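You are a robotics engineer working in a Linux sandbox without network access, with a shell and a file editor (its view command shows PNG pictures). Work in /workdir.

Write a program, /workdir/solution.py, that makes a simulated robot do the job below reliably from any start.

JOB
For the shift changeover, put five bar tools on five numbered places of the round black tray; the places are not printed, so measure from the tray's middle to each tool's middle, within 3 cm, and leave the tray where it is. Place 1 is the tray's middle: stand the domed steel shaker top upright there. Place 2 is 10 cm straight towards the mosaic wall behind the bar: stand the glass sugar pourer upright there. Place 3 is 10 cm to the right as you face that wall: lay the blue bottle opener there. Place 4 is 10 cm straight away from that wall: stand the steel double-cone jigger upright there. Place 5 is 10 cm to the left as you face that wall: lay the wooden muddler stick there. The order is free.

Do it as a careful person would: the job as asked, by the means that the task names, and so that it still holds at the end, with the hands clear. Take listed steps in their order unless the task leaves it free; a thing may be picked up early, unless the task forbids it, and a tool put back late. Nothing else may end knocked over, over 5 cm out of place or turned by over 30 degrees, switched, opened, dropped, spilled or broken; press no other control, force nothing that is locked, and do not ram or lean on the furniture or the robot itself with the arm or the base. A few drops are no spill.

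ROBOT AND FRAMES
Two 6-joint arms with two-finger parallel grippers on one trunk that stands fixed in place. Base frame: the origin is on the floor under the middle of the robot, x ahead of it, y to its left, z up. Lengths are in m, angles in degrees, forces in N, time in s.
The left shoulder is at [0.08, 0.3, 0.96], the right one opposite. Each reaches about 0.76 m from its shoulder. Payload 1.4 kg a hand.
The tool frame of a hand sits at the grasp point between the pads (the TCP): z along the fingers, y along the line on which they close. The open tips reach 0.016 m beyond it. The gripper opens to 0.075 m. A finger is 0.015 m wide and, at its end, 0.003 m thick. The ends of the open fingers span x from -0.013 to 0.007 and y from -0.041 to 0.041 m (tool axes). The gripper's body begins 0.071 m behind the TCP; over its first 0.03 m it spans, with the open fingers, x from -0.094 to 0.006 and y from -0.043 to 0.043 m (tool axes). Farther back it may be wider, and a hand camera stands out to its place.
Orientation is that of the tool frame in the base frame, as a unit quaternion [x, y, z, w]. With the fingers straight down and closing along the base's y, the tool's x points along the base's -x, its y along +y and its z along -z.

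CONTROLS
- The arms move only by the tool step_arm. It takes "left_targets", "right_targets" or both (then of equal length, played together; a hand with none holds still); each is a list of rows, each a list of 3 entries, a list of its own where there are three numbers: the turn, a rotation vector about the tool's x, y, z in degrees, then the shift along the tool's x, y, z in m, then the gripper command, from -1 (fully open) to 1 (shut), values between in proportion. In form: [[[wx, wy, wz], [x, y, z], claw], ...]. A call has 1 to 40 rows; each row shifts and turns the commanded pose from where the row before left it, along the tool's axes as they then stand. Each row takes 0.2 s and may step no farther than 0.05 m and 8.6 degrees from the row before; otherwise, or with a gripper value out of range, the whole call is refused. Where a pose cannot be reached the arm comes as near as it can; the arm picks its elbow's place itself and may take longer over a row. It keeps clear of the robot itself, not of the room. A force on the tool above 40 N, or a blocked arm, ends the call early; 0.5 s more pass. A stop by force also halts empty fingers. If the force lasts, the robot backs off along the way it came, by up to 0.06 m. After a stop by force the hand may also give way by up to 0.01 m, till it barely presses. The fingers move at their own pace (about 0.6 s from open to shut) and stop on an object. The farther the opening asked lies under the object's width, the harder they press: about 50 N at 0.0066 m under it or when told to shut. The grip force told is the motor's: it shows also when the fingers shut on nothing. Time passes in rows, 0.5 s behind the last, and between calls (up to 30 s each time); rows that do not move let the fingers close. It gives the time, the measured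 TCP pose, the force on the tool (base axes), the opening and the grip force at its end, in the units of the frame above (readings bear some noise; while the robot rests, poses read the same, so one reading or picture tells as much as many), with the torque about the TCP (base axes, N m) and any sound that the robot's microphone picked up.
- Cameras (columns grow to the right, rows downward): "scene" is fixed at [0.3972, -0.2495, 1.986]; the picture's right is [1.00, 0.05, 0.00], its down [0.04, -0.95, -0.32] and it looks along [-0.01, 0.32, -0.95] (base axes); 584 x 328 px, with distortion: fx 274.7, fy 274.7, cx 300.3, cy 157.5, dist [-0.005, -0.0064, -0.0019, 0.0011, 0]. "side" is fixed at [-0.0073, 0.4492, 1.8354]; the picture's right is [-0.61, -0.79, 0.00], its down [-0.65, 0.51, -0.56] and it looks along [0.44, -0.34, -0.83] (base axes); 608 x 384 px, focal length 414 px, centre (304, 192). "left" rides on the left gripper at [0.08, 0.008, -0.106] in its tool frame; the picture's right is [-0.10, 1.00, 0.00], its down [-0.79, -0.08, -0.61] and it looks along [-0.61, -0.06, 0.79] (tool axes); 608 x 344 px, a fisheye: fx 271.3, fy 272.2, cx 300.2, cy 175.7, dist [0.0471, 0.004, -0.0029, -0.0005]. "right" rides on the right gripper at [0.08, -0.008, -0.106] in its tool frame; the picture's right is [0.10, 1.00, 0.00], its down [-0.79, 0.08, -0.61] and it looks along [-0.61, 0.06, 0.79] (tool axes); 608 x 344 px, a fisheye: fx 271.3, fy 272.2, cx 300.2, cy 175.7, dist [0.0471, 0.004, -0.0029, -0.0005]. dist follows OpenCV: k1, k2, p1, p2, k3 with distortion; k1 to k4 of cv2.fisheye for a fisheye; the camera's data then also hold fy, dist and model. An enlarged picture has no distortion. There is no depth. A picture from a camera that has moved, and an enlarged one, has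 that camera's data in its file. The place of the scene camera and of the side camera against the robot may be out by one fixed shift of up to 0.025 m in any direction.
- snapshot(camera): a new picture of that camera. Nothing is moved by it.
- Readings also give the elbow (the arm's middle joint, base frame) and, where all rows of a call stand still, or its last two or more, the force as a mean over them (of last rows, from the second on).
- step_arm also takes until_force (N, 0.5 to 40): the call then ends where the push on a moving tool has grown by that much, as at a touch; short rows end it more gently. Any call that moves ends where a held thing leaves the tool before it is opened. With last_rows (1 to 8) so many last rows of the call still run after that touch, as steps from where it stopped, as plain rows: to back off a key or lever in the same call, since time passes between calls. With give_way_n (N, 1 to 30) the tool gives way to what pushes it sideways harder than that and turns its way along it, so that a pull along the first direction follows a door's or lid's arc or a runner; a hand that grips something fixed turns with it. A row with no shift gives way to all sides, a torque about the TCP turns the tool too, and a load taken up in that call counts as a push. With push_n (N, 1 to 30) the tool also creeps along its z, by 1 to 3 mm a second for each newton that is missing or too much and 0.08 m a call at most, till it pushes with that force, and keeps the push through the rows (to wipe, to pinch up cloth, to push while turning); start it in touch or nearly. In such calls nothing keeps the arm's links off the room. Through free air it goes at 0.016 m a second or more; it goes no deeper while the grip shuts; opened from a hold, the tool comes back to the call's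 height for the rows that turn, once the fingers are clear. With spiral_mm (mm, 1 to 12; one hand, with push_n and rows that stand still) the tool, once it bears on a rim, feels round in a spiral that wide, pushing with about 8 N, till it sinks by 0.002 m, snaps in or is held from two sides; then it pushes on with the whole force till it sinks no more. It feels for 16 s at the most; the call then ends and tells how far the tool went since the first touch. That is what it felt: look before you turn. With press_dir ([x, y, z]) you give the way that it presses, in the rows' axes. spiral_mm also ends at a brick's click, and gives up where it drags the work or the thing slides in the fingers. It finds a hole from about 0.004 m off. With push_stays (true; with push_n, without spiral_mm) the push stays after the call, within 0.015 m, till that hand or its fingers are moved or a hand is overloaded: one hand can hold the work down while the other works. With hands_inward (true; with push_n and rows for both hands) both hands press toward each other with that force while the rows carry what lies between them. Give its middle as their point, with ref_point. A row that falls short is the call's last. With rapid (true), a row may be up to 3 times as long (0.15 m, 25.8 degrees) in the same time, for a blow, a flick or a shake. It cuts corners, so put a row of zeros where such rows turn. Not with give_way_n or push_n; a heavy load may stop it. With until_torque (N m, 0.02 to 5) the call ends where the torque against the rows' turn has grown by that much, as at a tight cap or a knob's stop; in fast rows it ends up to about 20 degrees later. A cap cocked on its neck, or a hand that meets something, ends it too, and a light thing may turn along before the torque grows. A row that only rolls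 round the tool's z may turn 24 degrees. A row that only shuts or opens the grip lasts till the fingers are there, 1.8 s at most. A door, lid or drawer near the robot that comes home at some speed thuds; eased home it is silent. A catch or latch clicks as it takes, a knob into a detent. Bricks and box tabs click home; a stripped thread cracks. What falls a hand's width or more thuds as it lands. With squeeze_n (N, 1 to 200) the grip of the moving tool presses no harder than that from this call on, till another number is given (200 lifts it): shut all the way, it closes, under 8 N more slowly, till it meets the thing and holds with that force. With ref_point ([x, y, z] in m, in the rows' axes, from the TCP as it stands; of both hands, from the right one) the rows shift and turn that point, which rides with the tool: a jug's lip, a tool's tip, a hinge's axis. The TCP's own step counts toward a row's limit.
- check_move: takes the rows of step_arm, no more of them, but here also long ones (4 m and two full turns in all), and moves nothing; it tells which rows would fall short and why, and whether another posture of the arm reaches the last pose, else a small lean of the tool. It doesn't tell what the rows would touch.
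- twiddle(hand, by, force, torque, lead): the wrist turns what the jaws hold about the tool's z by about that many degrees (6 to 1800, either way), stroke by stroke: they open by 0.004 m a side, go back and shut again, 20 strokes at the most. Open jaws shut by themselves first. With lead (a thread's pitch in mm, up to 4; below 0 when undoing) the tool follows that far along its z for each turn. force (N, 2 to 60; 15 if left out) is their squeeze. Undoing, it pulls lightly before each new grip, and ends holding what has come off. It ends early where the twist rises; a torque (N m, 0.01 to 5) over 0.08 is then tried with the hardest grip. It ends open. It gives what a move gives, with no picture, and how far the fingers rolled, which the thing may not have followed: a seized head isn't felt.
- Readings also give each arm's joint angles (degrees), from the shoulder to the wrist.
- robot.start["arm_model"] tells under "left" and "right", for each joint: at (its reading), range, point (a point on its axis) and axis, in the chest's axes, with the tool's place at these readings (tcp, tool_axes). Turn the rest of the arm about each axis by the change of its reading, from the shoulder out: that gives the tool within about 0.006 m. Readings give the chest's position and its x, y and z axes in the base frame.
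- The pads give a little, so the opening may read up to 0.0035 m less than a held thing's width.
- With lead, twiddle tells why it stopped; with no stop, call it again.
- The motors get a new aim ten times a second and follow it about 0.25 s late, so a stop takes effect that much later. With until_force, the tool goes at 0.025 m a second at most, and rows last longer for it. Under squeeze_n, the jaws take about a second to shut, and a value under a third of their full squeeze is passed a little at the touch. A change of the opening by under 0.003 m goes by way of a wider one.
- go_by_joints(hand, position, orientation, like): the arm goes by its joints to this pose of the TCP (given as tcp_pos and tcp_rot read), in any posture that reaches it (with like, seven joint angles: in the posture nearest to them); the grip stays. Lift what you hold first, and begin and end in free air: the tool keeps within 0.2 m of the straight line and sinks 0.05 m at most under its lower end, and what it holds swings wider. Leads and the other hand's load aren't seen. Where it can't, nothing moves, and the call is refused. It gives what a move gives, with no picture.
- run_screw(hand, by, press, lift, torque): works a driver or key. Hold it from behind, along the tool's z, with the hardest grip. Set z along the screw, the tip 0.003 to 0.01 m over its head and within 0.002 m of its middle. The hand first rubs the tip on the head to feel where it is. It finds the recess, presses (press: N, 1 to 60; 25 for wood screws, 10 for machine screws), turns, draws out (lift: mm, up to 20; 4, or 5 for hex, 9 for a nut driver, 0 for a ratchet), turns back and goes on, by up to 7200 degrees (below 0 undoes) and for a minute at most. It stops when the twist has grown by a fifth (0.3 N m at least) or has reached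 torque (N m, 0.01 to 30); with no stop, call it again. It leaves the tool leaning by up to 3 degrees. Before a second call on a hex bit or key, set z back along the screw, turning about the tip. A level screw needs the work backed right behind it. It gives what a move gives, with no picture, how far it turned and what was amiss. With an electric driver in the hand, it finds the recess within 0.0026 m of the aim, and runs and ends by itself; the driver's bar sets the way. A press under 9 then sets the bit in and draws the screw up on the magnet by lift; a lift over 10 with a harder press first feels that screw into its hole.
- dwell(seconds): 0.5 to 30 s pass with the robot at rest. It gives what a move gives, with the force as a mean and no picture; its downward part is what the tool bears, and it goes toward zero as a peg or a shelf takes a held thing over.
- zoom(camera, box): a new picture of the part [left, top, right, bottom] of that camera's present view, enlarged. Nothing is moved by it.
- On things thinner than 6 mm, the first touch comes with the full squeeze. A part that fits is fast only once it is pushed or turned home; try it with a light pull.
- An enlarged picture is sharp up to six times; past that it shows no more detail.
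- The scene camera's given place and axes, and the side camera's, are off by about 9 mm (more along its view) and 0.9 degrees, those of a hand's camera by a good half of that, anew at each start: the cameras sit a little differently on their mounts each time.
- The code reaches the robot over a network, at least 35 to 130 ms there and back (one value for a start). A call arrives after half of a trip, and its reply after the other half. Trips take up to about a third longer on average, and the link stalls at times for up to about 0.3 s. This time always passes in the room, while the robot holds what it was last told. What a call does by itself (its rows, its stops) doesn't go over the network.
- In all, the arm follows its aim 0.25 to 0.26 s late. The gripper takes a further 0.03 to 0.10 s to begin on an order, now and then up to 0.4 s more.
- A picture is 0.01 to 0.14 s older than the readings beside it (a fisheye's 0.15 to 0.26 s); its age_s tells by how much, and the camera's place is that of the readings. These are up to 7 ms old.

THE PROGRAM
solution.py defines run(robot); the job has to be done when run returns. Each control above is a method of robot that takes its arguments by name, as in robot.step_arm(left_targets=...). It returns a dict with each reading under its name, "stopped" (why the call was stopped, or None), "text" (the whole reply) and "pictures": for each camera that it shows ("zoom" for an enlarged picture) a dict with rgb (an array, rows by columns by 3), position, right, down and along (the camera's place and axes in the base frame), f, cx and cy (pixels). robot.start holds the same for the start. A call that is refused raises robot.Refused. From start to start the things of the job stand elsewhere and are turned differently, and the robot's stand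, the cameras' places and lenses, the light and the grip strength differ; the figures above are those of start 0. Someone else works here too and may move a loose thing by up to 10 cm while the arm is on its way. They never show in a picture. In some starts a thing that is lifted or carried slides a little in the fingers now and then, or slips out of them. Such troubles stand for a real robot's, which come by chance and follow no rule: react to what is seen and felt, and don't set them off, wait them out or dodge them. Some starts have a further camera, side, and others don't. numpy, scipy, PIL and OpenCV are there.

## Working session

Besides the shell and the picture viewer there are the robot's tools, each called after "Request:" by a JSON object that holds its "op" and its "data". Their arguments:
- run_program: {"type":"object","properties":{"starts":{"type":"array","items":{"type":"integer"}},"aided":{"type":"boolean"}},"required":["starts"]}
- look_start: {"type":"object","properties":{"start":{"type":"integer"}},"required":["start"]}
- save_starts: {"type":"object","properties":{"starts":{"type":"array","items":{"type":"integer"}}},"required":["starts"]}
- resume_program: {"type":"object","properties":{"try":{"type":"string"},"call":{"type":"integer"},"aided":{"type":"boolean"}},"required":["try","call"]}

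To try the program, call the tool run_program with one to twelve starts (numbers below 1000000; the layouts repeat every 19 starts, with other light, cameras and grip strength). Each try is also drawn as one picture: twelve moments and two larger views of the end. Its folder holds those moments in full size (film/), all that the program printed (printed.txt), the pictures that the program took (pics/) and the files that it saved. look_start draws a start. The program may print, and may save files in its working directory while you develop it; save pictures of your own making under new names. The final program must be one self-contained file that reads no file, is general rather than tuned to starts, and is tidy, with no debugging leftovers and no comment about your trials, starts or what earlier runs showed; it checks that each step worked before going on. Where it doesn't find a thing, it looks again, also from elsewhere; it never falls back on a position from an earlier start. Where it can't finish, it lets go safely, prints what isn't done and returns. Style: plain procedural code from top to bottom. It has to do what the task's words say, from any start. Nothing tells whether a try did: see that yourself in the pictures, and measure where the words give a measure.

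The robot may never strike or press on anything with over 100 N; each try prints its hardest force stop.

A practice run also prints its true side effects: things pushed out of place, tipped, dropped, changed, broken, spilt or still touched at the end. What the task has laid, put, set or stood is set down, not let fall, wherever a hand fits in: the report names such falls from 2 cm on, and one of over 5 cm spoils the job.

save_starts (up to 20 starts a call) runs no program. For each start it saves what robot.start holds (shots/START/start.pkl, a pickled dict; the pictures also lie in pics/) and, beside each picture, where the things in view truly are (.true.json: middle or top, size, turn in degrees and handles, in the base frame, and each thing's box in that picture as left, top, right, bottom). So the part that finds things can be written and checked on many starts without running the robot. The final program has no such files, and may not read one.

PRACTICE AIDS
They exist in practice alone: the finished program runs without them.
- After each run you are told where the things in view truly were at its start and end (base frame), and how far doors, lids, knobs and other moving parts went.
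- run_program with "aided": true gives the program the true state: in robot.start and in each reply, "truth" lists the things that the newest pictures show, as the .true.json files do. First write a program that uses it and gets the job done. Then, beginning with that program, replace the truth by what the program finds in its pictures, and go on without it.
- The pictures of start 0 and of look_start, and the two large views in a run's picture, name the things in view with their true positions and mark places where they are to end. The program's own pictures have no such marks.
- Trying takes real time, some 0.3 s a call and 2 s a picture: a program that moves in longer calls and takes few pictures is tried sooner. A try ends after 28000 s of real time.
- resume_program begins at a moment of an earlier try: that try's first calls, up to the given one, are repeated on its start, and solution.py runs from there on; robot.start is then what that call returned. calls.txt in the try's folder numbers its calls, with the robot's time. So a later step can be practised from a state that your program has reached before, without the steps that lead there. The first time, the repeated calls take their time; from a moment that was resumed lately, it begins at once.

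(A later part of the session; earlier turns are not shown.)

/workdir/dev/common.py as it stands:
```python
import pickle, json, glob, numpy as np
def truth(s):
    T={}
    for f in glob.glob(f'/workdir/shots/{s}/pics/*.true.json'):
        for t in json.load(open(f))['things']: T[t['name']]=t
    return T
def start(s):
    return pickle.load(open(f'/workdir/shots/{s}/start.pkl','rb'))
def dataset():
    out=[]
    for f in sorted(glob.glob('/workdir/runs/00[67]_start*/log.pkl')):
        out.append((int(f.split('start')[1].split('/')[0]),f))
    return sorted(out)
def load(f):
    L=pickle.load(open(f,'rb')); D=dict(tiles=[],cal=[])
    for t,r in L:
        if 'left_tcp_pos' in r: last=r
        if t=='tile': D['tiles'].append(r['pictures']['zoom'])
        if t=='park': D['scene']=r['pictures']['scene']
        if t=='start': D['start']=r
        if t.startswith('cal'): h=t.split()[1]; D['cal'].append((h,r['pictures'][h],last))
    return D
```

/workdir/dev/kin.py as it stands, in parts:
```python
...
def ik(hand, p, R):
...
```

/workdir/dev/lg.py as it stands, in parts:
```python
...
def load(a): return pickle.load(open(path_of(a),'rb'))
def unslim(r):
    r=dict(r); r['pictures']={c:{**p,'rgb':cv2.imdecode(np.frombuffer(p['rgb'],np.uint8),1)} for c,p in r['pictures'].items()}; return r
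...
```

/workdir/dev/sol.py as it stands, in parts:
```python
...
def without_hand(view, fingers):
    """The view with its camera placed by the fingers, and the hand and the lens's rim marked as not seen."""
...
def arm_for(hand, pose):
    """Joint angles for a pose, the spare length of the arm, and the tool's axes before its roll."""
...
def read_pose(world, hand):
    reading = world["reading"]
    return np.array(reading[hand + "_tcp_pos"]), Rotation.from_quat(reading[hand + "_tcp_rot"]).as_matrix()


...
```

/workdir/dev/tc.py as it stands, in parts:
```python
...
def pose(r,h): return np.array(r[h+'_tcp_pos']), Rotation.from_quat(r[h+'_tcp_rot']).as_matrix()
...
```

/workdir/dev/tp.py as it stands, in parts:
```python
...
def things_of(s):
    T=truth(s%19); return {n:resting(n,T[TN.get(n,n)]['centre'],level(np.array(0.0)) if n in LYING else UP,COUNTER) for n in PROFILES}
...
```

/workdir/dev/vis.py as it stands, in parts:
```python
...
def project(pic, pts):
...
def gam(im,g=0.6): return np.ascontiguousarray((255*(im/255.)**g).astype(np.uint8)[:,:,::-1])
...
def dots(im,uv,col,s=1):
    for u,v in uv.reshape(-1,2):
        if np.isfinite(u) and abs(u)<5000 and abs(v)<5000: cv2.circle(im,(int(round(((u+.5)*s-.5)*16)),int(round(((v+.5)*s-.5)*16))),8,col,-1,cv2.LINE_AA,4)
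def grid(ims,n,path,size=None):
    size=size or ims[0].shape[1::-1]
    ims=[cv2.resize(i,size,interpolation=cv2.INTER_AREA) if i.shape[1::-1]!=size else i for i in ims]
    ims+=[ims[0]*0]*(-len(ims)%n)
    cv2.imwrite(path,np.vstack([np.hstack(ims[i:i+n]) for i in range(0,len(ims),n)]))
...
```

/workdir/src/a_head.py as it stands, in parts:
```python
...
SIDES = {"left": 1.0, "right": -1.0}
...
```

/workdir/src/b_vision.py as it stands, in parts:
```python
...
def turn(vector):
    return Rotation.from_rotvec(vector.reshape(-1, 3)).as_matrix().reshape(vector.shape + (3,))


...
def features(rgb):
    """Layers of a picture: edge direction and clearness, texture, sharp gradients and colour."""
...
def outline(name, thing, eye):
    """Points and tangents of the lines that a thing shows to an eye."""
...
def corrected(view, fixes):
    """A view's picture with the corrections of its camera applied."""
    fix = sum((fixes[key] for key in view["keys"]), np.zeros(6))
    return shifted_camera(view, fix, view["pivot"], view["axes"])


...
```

```bash
cd /workdir/dev; cat > t1.py <<'E'
from lg import *
from vis import gam,dots,grid
import kin
from tp import things_of
L=load('009'); T=things_of(2)
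calls=[e for e in L if e[0]=='call']
fg=[e[2][1] for e in L if e[:2]==('note','find_fingers')]; fg=dict(zip(SIDES,fg)); fixes=[e[2][0] for e in L if e[:2]==('note','calibrate')][0]
print(fg)
# commanded joints vs read
cmd=None
for n,e in enumerate(calls,1):
    if e[1]=='go_by_joints' and e[2]['hand']=='right': cmd=[np.array(e[2]['position']),Rotation.from_quat(e[2]['orientation']).as_matrix()]
    if e[1]=='step_arm' and 'right_targets' in e[2] and cmd:
        for w,t,c in e[2]['right_targets']: cmd=[cmd[0]+cmd[1]@t,cmd[1]@turn(np.radians(w))]
        if 58<=n<=76:
            q=np.degrees(kin.ik('right',*cmd)[0]); print(n,q,np.array(e[3]['right_joint angles'][:6])-q,e[3]['right_contact_force'],e[3]['right_ft_torque'])
print(calls[61][3]['right_joint angles'])
ims=[]
looks=[e[2] for e in L if e[:2]==('note','find_close_up')]
for n,h,lk in zip((29,59),('left','right'),looks):
    r=calls[n-2][3]; p=unslim(calls[n-1][3])['pictures'][h]; w={'reading':r}; pose=read_pose(w,h)
    v={**p,**features(p['rgb']),'keys':[h],'pivot':pose[0],'tool':pose[1],'axes':arm_for(h,pose)[2],'opening':r[h+'_gripper_width']}
    v=without_hand(v,fg[h]); c=corrected(v,fixes)
    im=cv2.resize(gam(v['rgb']),None,fx=1.5,fy=1.5,interpolation=cv2.INTER_CUBIC)
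    dots(im,project(c,outline(lk[0],lk[2][1],c['position'])[0]),(0,255,0),1.5)
    for k in T: dots(im,project(c,outline(k,T[k],c['position'])[0]),(0,0,255),1.5)
    ims.append(im)
grid(ims,2,'../v/a.png')
E
python t1.py
```

```text
{'left': array([-0., -0., -0.]), 'right': array([-0.,  0.,  0.])}
58 [ 4.  16.  98.1 -4.9  5.9  0.2] [ -0.2  -0.6 -98.1 103.6 -10.1  83.6] [-4.5, -0.9, -0.5] [0.03, 0.07, -0.01]
60 [ 5.5 23.  91.1 -5.   4.5  0.7] [ -0.2  -0.6 -91.1  96.6  -8.6  84.4] [-5.2, -0.2, -0.6] [0.0, 0.07, 0.04]
61 [ 5.8 29.3 86.  -6.2  4.3  0.8] [ -0.3  -0.3 -86.   92.3  -9.5  84.5] [-5.5, -1.3, -0.5] [-0.03, 0.07, 0.04]
62 [ 6.  34.2 81.7 -6.8  4.   0.8] [ -0.2  -0.3 -81.7  88.4  -9.8  84.8] [-5.1, -0.7, 0.1] [-0.01, 0.09, 0.05]
63 [ 6.  34.2 81.7 -6.8  4.   0.8] [ -0.1  -0.3 -81.7  88.5 -10.1  85.5] [-3.3, -0.8, 0.2] [0.04, 0.18, 0.06]
64 [ 6.  33.4 78.4 -2.7  4.   0.8] [ -0.2   0.5 -78.4  82.3  -5.9  85.3] [-3.6, 0.1, -3.6] [0.03, -0.29, 0.01]
65 [ 6.  33.3 74.6  1.2  4.   0.9] [ -0.2   0.7 -74.6  75.6  -0.4  85.1] [-6.4, -0.2, -6.5] [0.02, -0.26, 0.0]
66 [38.6 49.5 44.7 14.8  1.5  1.7] [ -0.2   0.3 -44.7  31.9  18.2  86.8] [-6.7, -5.6, -5.9] [0.02, -0.01, 0.02]
67 [38.8 55.3 30.9 22.8  1.3  1.8] [ -0.1   1.7 -30.9   9.   26.8  86.8] [5.5, 5.3, -2.5] [0.08, -0.09, 0.0]
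68 [38.7 53.2 34.9 21.   1.4  1.7] [  0.    2.7 -34.9  14.1  24.   86.9] [12.0, 9.6, -1.6] [0.0, -0.06, 0.06]
69 [38.6 49.9 43.5 15.7  1.5  1.7] [  0.    2.5 -43.5  27.1  18.3  86.8] [7.0, 5.5, -0.3] [-0.03, 0.04, 0.04]
70 [38.6 49.7 44.6 14.8  1.5  1.7] [  0.    2.  -44.6  29.8  16.9  86.8] [6.8, 5.5, -0.2] [-0.04, -0.01, 0.04]
71 [38.6 49.5 45.6 13.9  1.5  1.7] [  0.    1.9 -45.6  31.6  16.   86.8] [6.3, 6.6, -0.7] [-0.01, 0.01, 0.03]
72 [38.6 49.3 46.6 13.1  1.5  1.7] [  0.    1.7 -46.6  33.3  15.   86.8] [7.4, 5.1, -0.6] [-0.02, 0.03, 0.02]
73 [38.6 49.2 47.6 12.3  1.5  1.7] [  0.    1.8 -47.6  34.6  14.1  86.8] [5.7, 4.0, 0.4] [-0.03, 0.07, 0.06]
74 [38.6 49.1 48.5 11.5  1.5  1.7] [  0.    1.5 -48.5  36.6  12.8  86.8] [6.1, 4.9, 1.1] [-0.03, 0.02, 0.0]
75 [38.6 48.9 49.4 10.7  1.5  1.7] [  0.    1.6 -49.4  38.2  11.5  86.9] [5.8, 4.3, 0.4] [-0.02, 0.04, 0.03]
76 [38.6 48.9 49.4 10.7  1.5  1.7] [  0.    1.7 -49.4  38.1  11.7  86.9] [1.5, 0.9, 0.4] [0.03, -0.03, -0.04]
[5.8, 33.9, 0.0, 81.6, -5.8, 85.6, 0.4]
```

View /workdir/v/a.png

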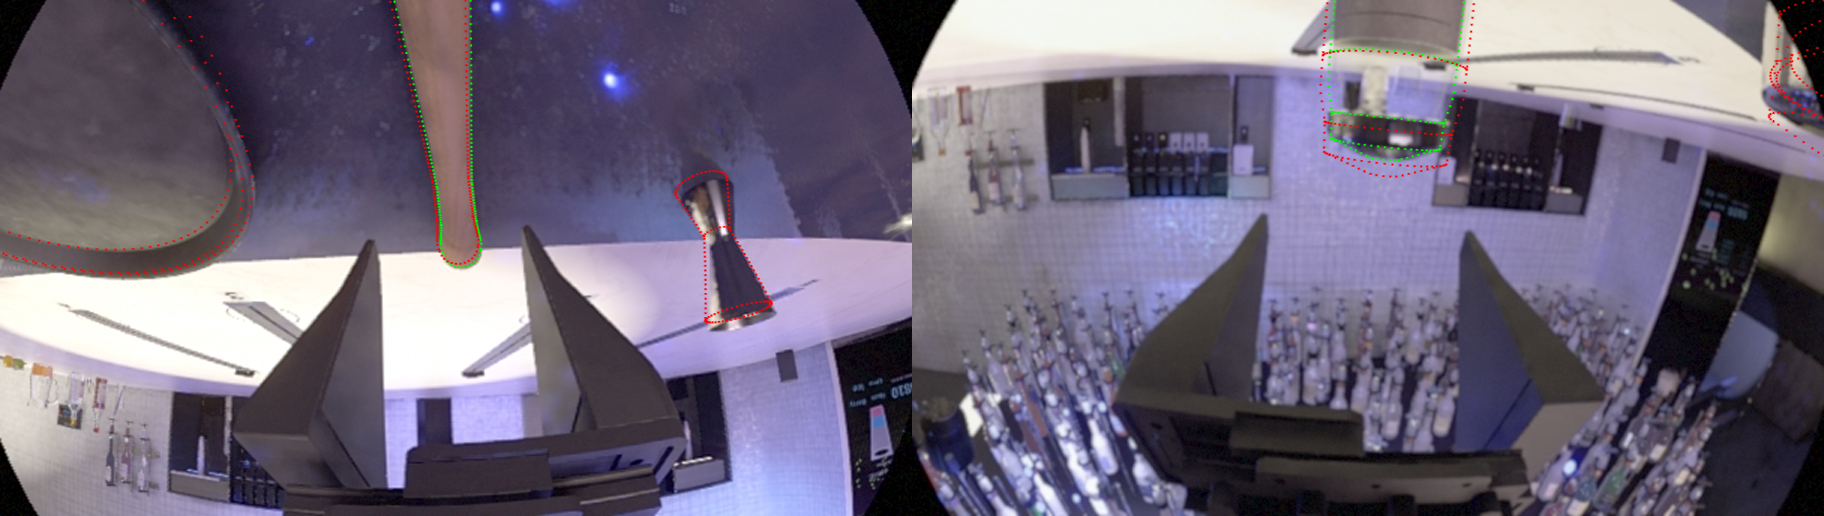

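```bash
cd /workdir/dev; cat > t1.py <<'E'
from lg import *
L=load('009'); calls=[e for e in L if e[0]=='call']
for n in (75,76,77,78): r=calls[n-1][3]; print(n,r['t'],r['right_tcp_pos'],r['right_joint angles'],r['right_gripper_width'],r['right_contact_force'])
print(calls[75][3]['text'][:330]); print(calls[76][2]['right_targets'][:3])
print(calls[2][3]['text'][:200])
E
python t1.py; sed -n 74,78p ../runs/009_start2/calls.txt | cut -c1-200
```

```text
75 163.5 [0.5883, 0.1289, 1.0152] [38.6, 50.5, 0.0, 48.9, 13.0, 88.6, 1.5] 0.0507 [5.8, 4.3, 0.4]
76 165.3 [0.5883, 0.1291, 1.0145] [38.6, 50.6, 0.0, 48.8, 13.2, 88.6, 1.4] 0.0747 [1.5, 0.9, 0.4]
77 167.6 [0.5503, 0.097, 1.0746] [38.4, 36.3, 0.0, 59.6, 16.8, 88.3, 1.3] 0.0747 [4.9, 4.9, 1.6]
78 175.2 [0.12, -0.566, 1.1275] [-79.4, -2.2, 0.0, 71.8, 87.3, 87.2, 2.7] 0.0747 [-0.4, 3.4, -3.6]
t: 165.3
left_tcp_pos: [0.0841, 0.5802, 1.1208]
left_tcp_rot: [-0.648, 0.72, 0.166, 0.184]
left_contact_force: [0.3, 1.0, 1.3]
left_mean force: [0.36, 1.44, 1.3]
left_ft_torque: [-0.01, 0.03, 0.01]
left_gripper_width: 0.046
left_finger_force: 0.1
left_joint angles: [-85.3, -6.8, 0.0, 79.4, 78.8, 89.3, -1.2]
left_elbow: [0.0567, 
[[[-0.13751280653446651, 0.0005483343631649565, -0.004881206823286064], [-0.0017499988669767942, 1.5631441562078067e-05, -0.003227887405258788], -1.0], [[-0.00032026468575025775, -4.1557853864584526e-06, -1.137073187587888e-05], [-0.001951473533998053, 8.334975605449213e-05, -0.007528463018081704], -1.0], [[-0.0004804036050691967, -6.281110262075671e-06, -1.705635318112873e-05], [-0.002927041944058677, 0.00013086828606176124, -0.011292672394951653], -1.0]]
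t: 7.8
left_tcp_pos: [0.0859, 0.5794, 1.1194]
left_tcp_rot: [-0.657, 0.723, 0.146, 0.157]
left_contact_force: [2.0, -0.3, 1.5]
left_ft_torque: [-0.03, 0.0, 0.01]
left_gripper_width: 0.0749
left_finger
74 162.1 s step_arm
75 163.5 s step_arm
76 165.3 s step_arm
77 167.6 s step_arm
78 175.2 s step_arm
```

```bash
cd /workdir; ls; ls src dev runs; wc -l src/*.py; cat src/build.py; cat src/a_head.py
```

```text
dev
pics
runs
shots
solution.py
src
start0
v
dev:
ana1.pkl
ana1.py
cal0.pkl
cal1.pkl
cands.pkl
col.py
common.py
det.py
det2.py
det3.py
explore1.py
explore2.py
explore3.py
explore4.py
fingerpics.pkl
kin.py
lg.py
model.py
mos.py
mv.py
o0
o1
proj.py
reach.py
sol.py
t0.py
t1.py
tc.py
te.py
te0.pkl
te1.pkl
te2.py
tf.py
tf2.py
tf3.py
tp.py
tt.py
vis.py
wrap.py

runs:
002_start11
003_start4
004_start3
005_start11
005_start14
005_start6
006_start0
006_start10
006_start11
006_start17
006_start2
006_start4
007_start20
007_start22
007_start24
007_start25
007_start26
007_start27
007_start28
007_start31
007_start32
007_start33
007_start34
007_start35
008_start1
009_start2

src:
a_head.py
b_vision.py
build.py
c_find.py
d_plan.py
e_move.py
   86 src/a_head.py
  255 src/b_vision.py
    7 src/build.py
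  206 src/c_find.py
  295 src/d_plan.py
  271 src/e_move.py
 1120 total
import glob,sys
parts=sorted(glob.glob('/workdir/src/[a-z]_*.py'))
s=''.join(open(p).read() for p in parts)
open('/workdir/dev/sol.py','w').write(s)
if len(sys.argv)>1:
    extra=''.join(open(p).read() for p in sys.argv[1:] if p!='-')
    open('/workdir/solution.py','w').write(s+extra)
"""Lays five bar tools on their places of the round tray.

The scene camera finds the things by their outlines, the hand cameras calibrate it and
guide each grasp, and a small planner picks hand, grasp, order and way for each tool.
Lengths are in metres, angles in radians unless a name or a row of step_arm says degrees.
"""
import itertools

import cv2
import numpy as np
from scipy.spatial.transform import Rotation

UP = np.array([0.0, 0.0, 1.0])
WALLWARD = np.array([1.0, 0.0, 0.0])
LEFTWARD = np.cross(UP, WALLWARD)

# ---------------------------------------------------------------- the job and its things

TRAY, SHAKER, POURER, OPENER, JIGGER, MUDDLER = (
    "tray", "shaker top", "sugar pourer", "bottle opener", "jigger", "muddler")
PLACES = {SHAKER: 0.0 * WALLWARD, POURER: 0.1 * WALLWARD, OPENER: -0.1 * LEFTWARD,
          JIGGER: -0.1 * WALLWARD, MUDDLER: 0.1 * LEFTWARD}
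STANDING = (POURER, SHAKER, JIGGER)
LYING = (MUDDLER, OPENER)

COUNTER = 0.9
COUNTER_AREA = ((0.30, 0.90), (-0.62, 0.80))
TRAY_FLOOR, TRAY_TOP = COUNTER + 0.007, COUNTER + 0.024
TRAY_INSIDE, TRAY_OUTSIDE = 0.1605, 0.175

# Each thing as a turned profile: distance along its axis from its middle, radius,
# and whether that circle shows as a line even where it is no silhouette.
PROFILES = {name: np.array(rows) for name, rows in {
    TRAY: [(-0.012, 0.163, 0), (0.011, 0.175, 1)],
    JIGGER: [(-0.044, 0.0188, 0), (-0.009, 0.0088, 1), (0.044, 0.0212, 1)],
    SHAKER: [(-0.0465, 0.039, 0), (-0.0375, 0.039, 0), (-0.0335, 0.0425, 0), (-0.0185, 0.0385, 0),
             (-0.0085, 0.034, 0), (0.0075, 0.022, 0), (0.0155, 0.0225, 1), (0.0415, 0.0222, 1),
             (0.0465, 0.008, 0)],
    POURER: [(-0.0675, 0.031, 0), (0.018, 0.031, 1), (0.0325, 0.031, 0), (0.0465, 0.028, 1),
             (0.0595, 0.0275, 1), (0.0675, 0.008, 0)],
    MUDDLER: [(-0.1025, 0.008, 0), (-0.095, 0.012, 0), (-0.022, 0.010, 0), (0.02, 0.0092, 0),
              (0.064, 0.011, 0), (0.095, 0.014, 0), (0.1025, 0.0135, 0)],
    OPENER: [(-0.07, 0.006, 0), (-0.06, 0.011, 0), (-0.034, 0.0115, 0), (0.018, 0.0075, 0)],
}.items()}
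# Half of the opener's flat ring: along the axis, across it.
OPENER_RING = np.array([(0.028, 0.008), (0.036, 0.0205), (0.064, 0.0205), (0.07, 0.013), (0.07, 0.0)])

# ---------------------------------------------------------------- the robot

SIDES = {"left": 1.0, "right": -1.0}
# Edges of one open finger as the hand's camera sees them, in the tool frame.
FINGER_EDGES = np.array([(7.7, 60.5, -55.0), (7.5, 56.4, -43.7), (7.1, 43.8, -12.3), (7.2, 39.8, 10.8),
                         (7.3, 37.6, 15.2), (-4.2, 37.6, 14.6), (-14.0, 37.6, 5.2), (-25.7, 37.8, -10.8),
                         (-39.7, 37.9, -31.4)]) / 1000
FINGERS = "fingers"

SHOULDER_AXIS, SHOULDER_OUT = np.array([0.06, 0.3, 0.96]), 0.02
UPPER_ARM, FOREARM, FOREARM_BEND, WRIST = 0.264, 0.2522, np.radians(13.76), 0.0739
WRIST_IN_TOOL = np.array([-0.044, 0.0, -0.1666])
JOINT_LOW = np.radians([-148, -88, 14, -88, -88, -118])
JOINT_HIGH = np.radians([148, 118, 175, 88, 88, 118])
FULL_OPENING = 0.075

# Balls (x, y, z, radius in the tool frame) that cover one shut finger, and the rest of the hand.
FINGER_BALLS = np.array([(2, 2, 12, 4), (-5, 2, 10, 4), (2, 3, 2, 5), (-12, 2, 0, 4), (1, 4, -12, 6), (-20, 3, -11, 5),
                         (-1, 7, -26, 8), (-15, 6, -25, 7), (-32, 4, -26, 6), (-4, 11, -42, 11), (-24, 9, -42, 10),
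                         (-46, 7, -42, 9), (-5, 13, -58, 12), (-32, 12, -58, 12), (-60, 10, -58, 12)]) / 1000
HAND_BALLS = np.array([(x, y, -86, 19) for x in (-10, -44, -78) for y in (-36, -12, 12, 36)]
                      + [(-44, 0, -120, 42), (-44, 0, -165, 45), (10, 0, -122, 13), (35, 0, -122, 13),
                         (58, 0, -122, 13), (84, 8, -118, 17), (84, -8, -118, 17)]) / 1000

# ---------------------------------------------------------------- how the things are handled

# Where along its axis each thing is gripped, from its middle, and how far the fingers open round it.
GRIP_AT = {POURER: 0.052, SHAKER: 0.027, JIGGER: 0.028, MUDDLER: 0.0, OPENER: -0.026}
OPENING = {POURER: 0.075, SHAKER: 0.075, JIGGER: 0.07, MUDDLER: 0.046, OPENER: 0.046}
# Ways to come at a lying tool: degrees askew (the closing fingers turn it), opening and cost.
ROD_APPROACHES = np.array([(0, 0.052, 0), (0, 0.038, 1), (0, 0.03, 4), (-15, 0.056, 1), (15, 0.056, 1),
                           (-30, 0.064, 4), (30, 0.064, 4), (-42, 0.075, 8), (42, 0.075, 8)])
STAND_OFF, LIFT = 0.07, 0.02
COST_OF_SETTING_ASIDE, COST_OF_FAILING = 6.0, 1000.0
# The least and the greatest opening at which the shut fingers hold the thing.
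HELD_WIDTH = {POURER: (0.045, 0.071), SHAKER: (0.035, 0.055), JIGGER: (0.022, 0.048), MUDDLER: (0.012, 0.03),
              OPENER: (0.011, 0.03)}
FOUND_SCORE, SEEN_SCORE = 0.55, 0.4
GOOD_ENOUGH, ALLOWED = 0.018, 0.03
```

```bash
cd /workdir; cat src/b_vision.py
```

```text
# ---------------------------------------------------------------- geometry

def turn(vector):
    return Rotation.from_rotvec(vector.reshape(-1, 3)).as_matrix().reshape(vector.shape + (3,))


def unit(v):
    return v / (np.linalg.norm(v, axis=-1, keepdims=True) + 1e-12)


def level(yaw):
    return np.stack([np.cos(yaw), np.sin(yaw), 0.0 * yaw], -1)


def yaw_of(v):
    return np.arctan2(v[..., 1], v[..., 0])


def apart(a, b):
    """Distance as seen from above."""
    return np.linalg.norm((a - b)[..., :2], axis=-1)


def polyline(corners, gap):
    """Points and tangents along straight pieces."""
    points, tangents = [], []
    for a, b in zip(corners, corners[1:]):
        count = max(1, int(np.linalg.norm(b - a) / gap))
        points.append(a + (np.arange(count)[:, None] + 0.5) / count * (b - a))
        tangents.append(np.tile(unit(b - a), (count, 1)))
    return np.vstack(points), np.vstack(tangents)


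def circle(centre, radius, gap):
    """Points and tangents of a level circle."""
    angles = np.linspace(0, 2 * np.pi, max(8, int(2 * np.pi * radius / gap)), endpoint=False)
    return centre + radius * level(angles), level(angles + np.pi / 2)


def ends_of(name):
    """Where a thing begins and ends along its axis."""
    return PROFILES[name][0, 0], -PROFILES[name][0, 0]


def radius_of(name):
    return OPENER_RING[:, 1].max() if name == OPENER else PROFILES[name][:, 1].max()


def gap_to(name, thing, spots):
    """Roughly how far spots lie from a thing, as seen from above."""
    along = np.clip(((spots - thing["middle"]) * (1, 1, 0)) @ thing["axis"], *ends_of(name))
    return apart(spots, thing["middle"] + along[..., None] * thing["axis"]) - radius_of(name)


def resting(name, spot, axis, floor):
    """The thing as it rests on a floor above the given spot, standing or lying."""
    profile = PROFILES[name]
    height = -profile[0, 0] if axis[2] > 0.5 else profile[:, 1].max()
    return {"middle": np.array([spot[0], spot[1], floor + height]), "axis": axis}


def floor_at(spot, things, name):
    on_tray = name != TRAY and TRAY in things and apart(spot, things[TRAY]["middle"]) < TRAY_INSIDE
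    return TRAY_FLOOR if on_tray else COUNTER


# ---------------------------------------------------------------- pictures

def project(picture, points):
    offset = points - picture["position"]
    x, y, z = offset @ picture["right"], offset @ picture["down"], offset @ picture["along"]
    if picture.get("model") == "fisheye":
        r = np.hypot(x, y) + 1e-9
        angle = np.arctan2(r, z)
        scale = angle * np.polyval([*picture["dist"][::-1], 1.0], angle ** 2) / r
    else:
        scale = 1.0 / np.maximum(z, 1e-3)
    return np.stack([picture["cx"] + picture["f"] * x * scale,
                     picture["cy"] + picture.get("fy", picture["f"]) * y * scale], -1)


def shifted_camera(picture, fix, pivot, axes):
    """The picture with its camera turned by fix[:3] about the pivot and shifted by fix[3:], in these axes."""
    rotation = turn(axes @ fix[:3])
    moved = {key: rotation @ picture[key] for key in ("right", "down", "along")}
    moved["position"] = pivot + rotation @ (picture["position"] - pivot) + axes @ fix[3:]
    return {**picture, **moved}


def features(rgb):
    """Layers of a picture: edge direction and clearness, texture, sharp gradients and colour."""
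    colour = cv2.GaussianBlur(np.log(rgb.astype(np.float32) + 12), (0, 0), 0.9)
    gx, gy = cv2.Scharr(colour, -1, 1, 0) / 32, cv2.Scharr(colour, -1, 0, 1) / 32
    sharp = np.dstack([(gx * gx - gy * gy).mean(2), 2 * (gx * gy).mean(2), (gx * gx + gy * gy).mean(2)])
    pooled = cv2.GaussianBlur(sharp, (0, 0), 1.0)
    grain = np.median(pooled[..., 2]) + 1e-6
    return {"edges": pooled[..., :2] / (pooled[..., 2:] + 3 * grain), "sharp": sharp / grain,
            "texture": np.sqrt(pooled[..., 2]), "colour": colour,
            "seen": np.pad(np.ones(np.subtract(rgb.shape[:2], 4), np.float32), 2)}


def joined(tiles):
    """One picture with features from enlarged parts of the same camera's view."""
    f = tiles[0]["f"]
    corners = np.array([(np.array([(0, 0), tile["rgb"].shape[1::-1]]) - (tile["cx"], tile["cy"])) * f / tile["f"]
                        for tile in tiles]).reshape(-1, 2)
    centre, size = -corners.min(0), np.ptp(corners, axis=0).astype(int)
    whole = {}
    for tile in tiles:
        k = f / tile["f"]
        warp = np.array([[k, 0, centre[0] - k * tile["cx"]], [0, k, centre[1] - k * tile["cy"]]])
        layers = {key: cv2.warpAffine(layer, warp, size) for key, layer in features(tile["rgb"]).items()}
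        for key, layer in layers.items():
            whole.setdefault(key, layer)[layers["seen"] > 0.99] = layer[layers["seen"] > 0.99]
    return {**tiles[0], **whole, "cx": centre[0], "cy": centre[1]}


def sample(layer, pixels):
    flat = pixels.reshape(-1, pixels.shape[-2], 2).astype(np.float32)
    return cv2.remap(layer, flat, None, cv2.INTER_LINEAR).reshape(pixels.shape[:-1] + layer.shape[2:])


# ---------------------------------------------------------------- outlines

def turned_outline(profile, far, high, gap):
    """Visible lines of a turned body about z, seen from the point (far, 0, high)."""
    s, r, marked = profile.T
    sides = unit(np.column_stack([np.diff(s), -np.diff(r)]))
    faces = np.vstack([(0, -1), sides, (0, 1)])
    lines = []
    for i in range(len(s)):
        points, tangents = circle(s[i] * UP, r[i], gap)
        below, above = [out * (far * points[:, 0] / r[i] - r[i]) + up * (high - s[i]) > 0 for out, up in faces[i:i + 2]]
        shown = below | above if marked[i] else below != above
        lines.append((points[shown], tangents[shown]))
    for i, (out, up) in enumerate(sides):
        grazing = (r[i] - up * (high - s[i]) / out) / far
        if abs(grazing) < 1:
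            for angle in (np.arccos(grazing), -np.arccos(grazing)):
                lines.append(polyline([r[j] * level(angle) + s[j] * UP for j in (i, i + 1)], gap))
    points, tangents = map(np.vstack, zip(*lines))
    rays = points[:, None] + unit((far, 0, high) - points)[:, None] * np.linspace(0.004, 0.12, 20)[:, None]
    hidden = (np.hypot(rays[..., 0], rays[..., 1]) < np.interp(rays[..., 2], s, r, 0, 0) - 0.0007).any(1)
    return points[~hidden], tangents[~hidden]


def outline(name, thing, eye):
    """Points and tangents of the lines that a thing shows to an eye."""
    middle, axis = thing["middle"], thing["axis"]
    gap = 0.01 if name == TRAY else 0.003
    if name == FINGERS:
        lines = [polyline(FINGER_EDGES * (1, side, 1) + middle, 0.002) for side in (1, -1)]
    else:
        high = (eye - middle) @ axis
        across = eye - middle - high * axis
        frame = np.array([unit(across), np.cross(axis, unit(across)), axis])
        points, tangents = turned_outline(PROFILES[name], np.linalg.norm(across) + 1e-6, high, gap)
        lines = [(middle + points @ frame, tangents @ frame)]
    if name == TRAY:
        points, tangents = circle(middle - 0.005 * UP, TRAY_INSIDE, gap)
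        shown = ((eye - points) * np.cross(tangents, UP)).sum(1) < 0.5 * high
        lines += [(points[shown], tangents[shown]), circle(middle + 0.0115 * UP, TRAY_OUTSIDE - 0.005, gap)]
    if name == OPENER:
        lines += [polyline(middle + OPENER_RING @ [axis, side * np.cross(UP, axis)], gap) for side in (1, -1)]
    return tuple(map(np.vstack, zip(*lines)))


def normals_at(picture, points, tangents):
    along = unit(project(picture, points + 1e-4 * tangents) - project(picture, points))
    return np.stack([-along[..., 1], along[..., 0]], -1)


def along_normals(layer, pixels, normals):
    """How strongly an edge layer points along the normals at these pixels."""
    values = sample(layer, pixels)
    nx, ny = normals[..., 0], normals[..., 1]
    return values[..., 0] * (nx * nx - ny * ny) + values[..., 1] * 2 * nx * ny


def agreement(picture, points, tangents, shifts=np.zeros((1, 3))):
    """For each shift of the lines, from -1 to 1: how well the picture's edges follow them."""
    pixels = project(picture, points + shifts[:, None])
    seen = sample(picture["seen"], pixels)
    match = along_normals(picture["edges"], pixels, normals_at(picture, points, tangents))
    return (match * seen).sum(1) / np.maximum(seen.sum(1), 0.6 * len(points))


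def fit_score(picture, name, thing):
    return agreement(picture, *outline(name, thing, picture["position"]))[0]


def square(reach, step):
    ticks = np.arange(-reach, reach + step / 2, step)
    return np.stack(np.meshgrid(ticks, ticks, [0.0], indexing="ij"), -1).reshape(-1, 3)


def best_shift(picture, name, thing, shifts):
    """The best score among shifted copies of a thing, and that copy."""
    scores = agreement(picture, *outline(name, thing, picture["position"]), shifts)
    return scores.max(), {**thing, "middle": thing["middle"] + shifts[scores.argmax()]}


def edge_pull(picture, name, thing, blur):
    """For each outline point: pixels to the edges near it, their weight, and pixels per metre of its motion."""
    points, tangents = outline(name, thing, picture["position"])
    pixels, normals = project(picture, points), normals_at(picture, points, tangents)
    offsets = np.linspace(-2.5 * blur, 2.5 * blur, 21)
    probes = pixels[:, None] + offsets[:, None] * normals[:, None]
    strength = np.maximum(along_normals(picture["sharp"], probes, normals[:, None]), 0)
    strength = strength / (strength.max(1, keepdims=True) + 6) * sample(picture["seen"], probes)
    strength = strength ** 2 * np.exp(-0.5 * (offsets / blur) ** 2)
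    pull = strength @ offsets / (strength.sum(1) + 1e-9)
    gain = np.stack([((project(picture, points + 1e-4 * axis) - pixels) * normals).sum(1) for axis in np.eye(3)], 1)
    return points, pull, strength.max(1), gain / 1e-4


def corrected(view, fixes):
    """A view's picture with the corrections of its camera applied."""
    fix = sum((fixes[key] for key in view["keys"]), np.zeros(6))
    return shifted_camera(view, fix, view["pivot"], view["axes"])


def adjust(views, things, fixes, spreads, blurs):
    """Moves things and camera corrections, in place, until the outlines lie on the pictures' edges.

    spreads names what may move, with how far it is likely to: for a camera's key three turns
    and three shifts, for a thing three shifts and its turn about the vertical.
    """
    ends = np.cumsum([len(spread) for spread in spreads.values()])
    slots = {key: slice(end - len(spreads[key]), end) for key, end in zip(spreads, ends)}
    stiffness = np.concatenate(list(spreads.values())) ** -2.0
    moved = np.concatenate([fixes.get(key, np.zeros(4)) for key in spreads])
    for blur in np.repeat(blurs, 3):
        normal, slope = np.diag(stiffness), -stiffness * moved
        for view, (name, thing) in itertools.product(views, things.items()):
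            points, pull, weight, gain = edge_pull(corrected(view, fixes), name, thing, blur)
            rows = np.zeros((len(points), len(moved)))
            for key in set(view["keys"]) & set(slots):
                rows[:, slots[key]] = -np.hstack([np.cross(points - view["pivot"], gain) @ view["axes"],
                                                  gain @ view["axes"]])
            if name in slots:
                rows[:, slots[name]] = np.column_stack([gain, np.cross(points - thing["middle"], gain)[:, 2]])
            weighted = rows.T * weight / (2 * blur) ** 2
            normal += weighted @ rows
            slope += weighted @ pull
        step = np.linalg.solve(normal, slope)
        moved += step
        for key, slot in slots.items():
            if key in things:
                things[key] = {"middle": things[key]["middle"] + step[slot][:3],
                               "axis": turn(step[slot][3] * UP) @ things[key]["axis"]}
            else:
                fixes[key] = fixes[key] + step[slot]
```

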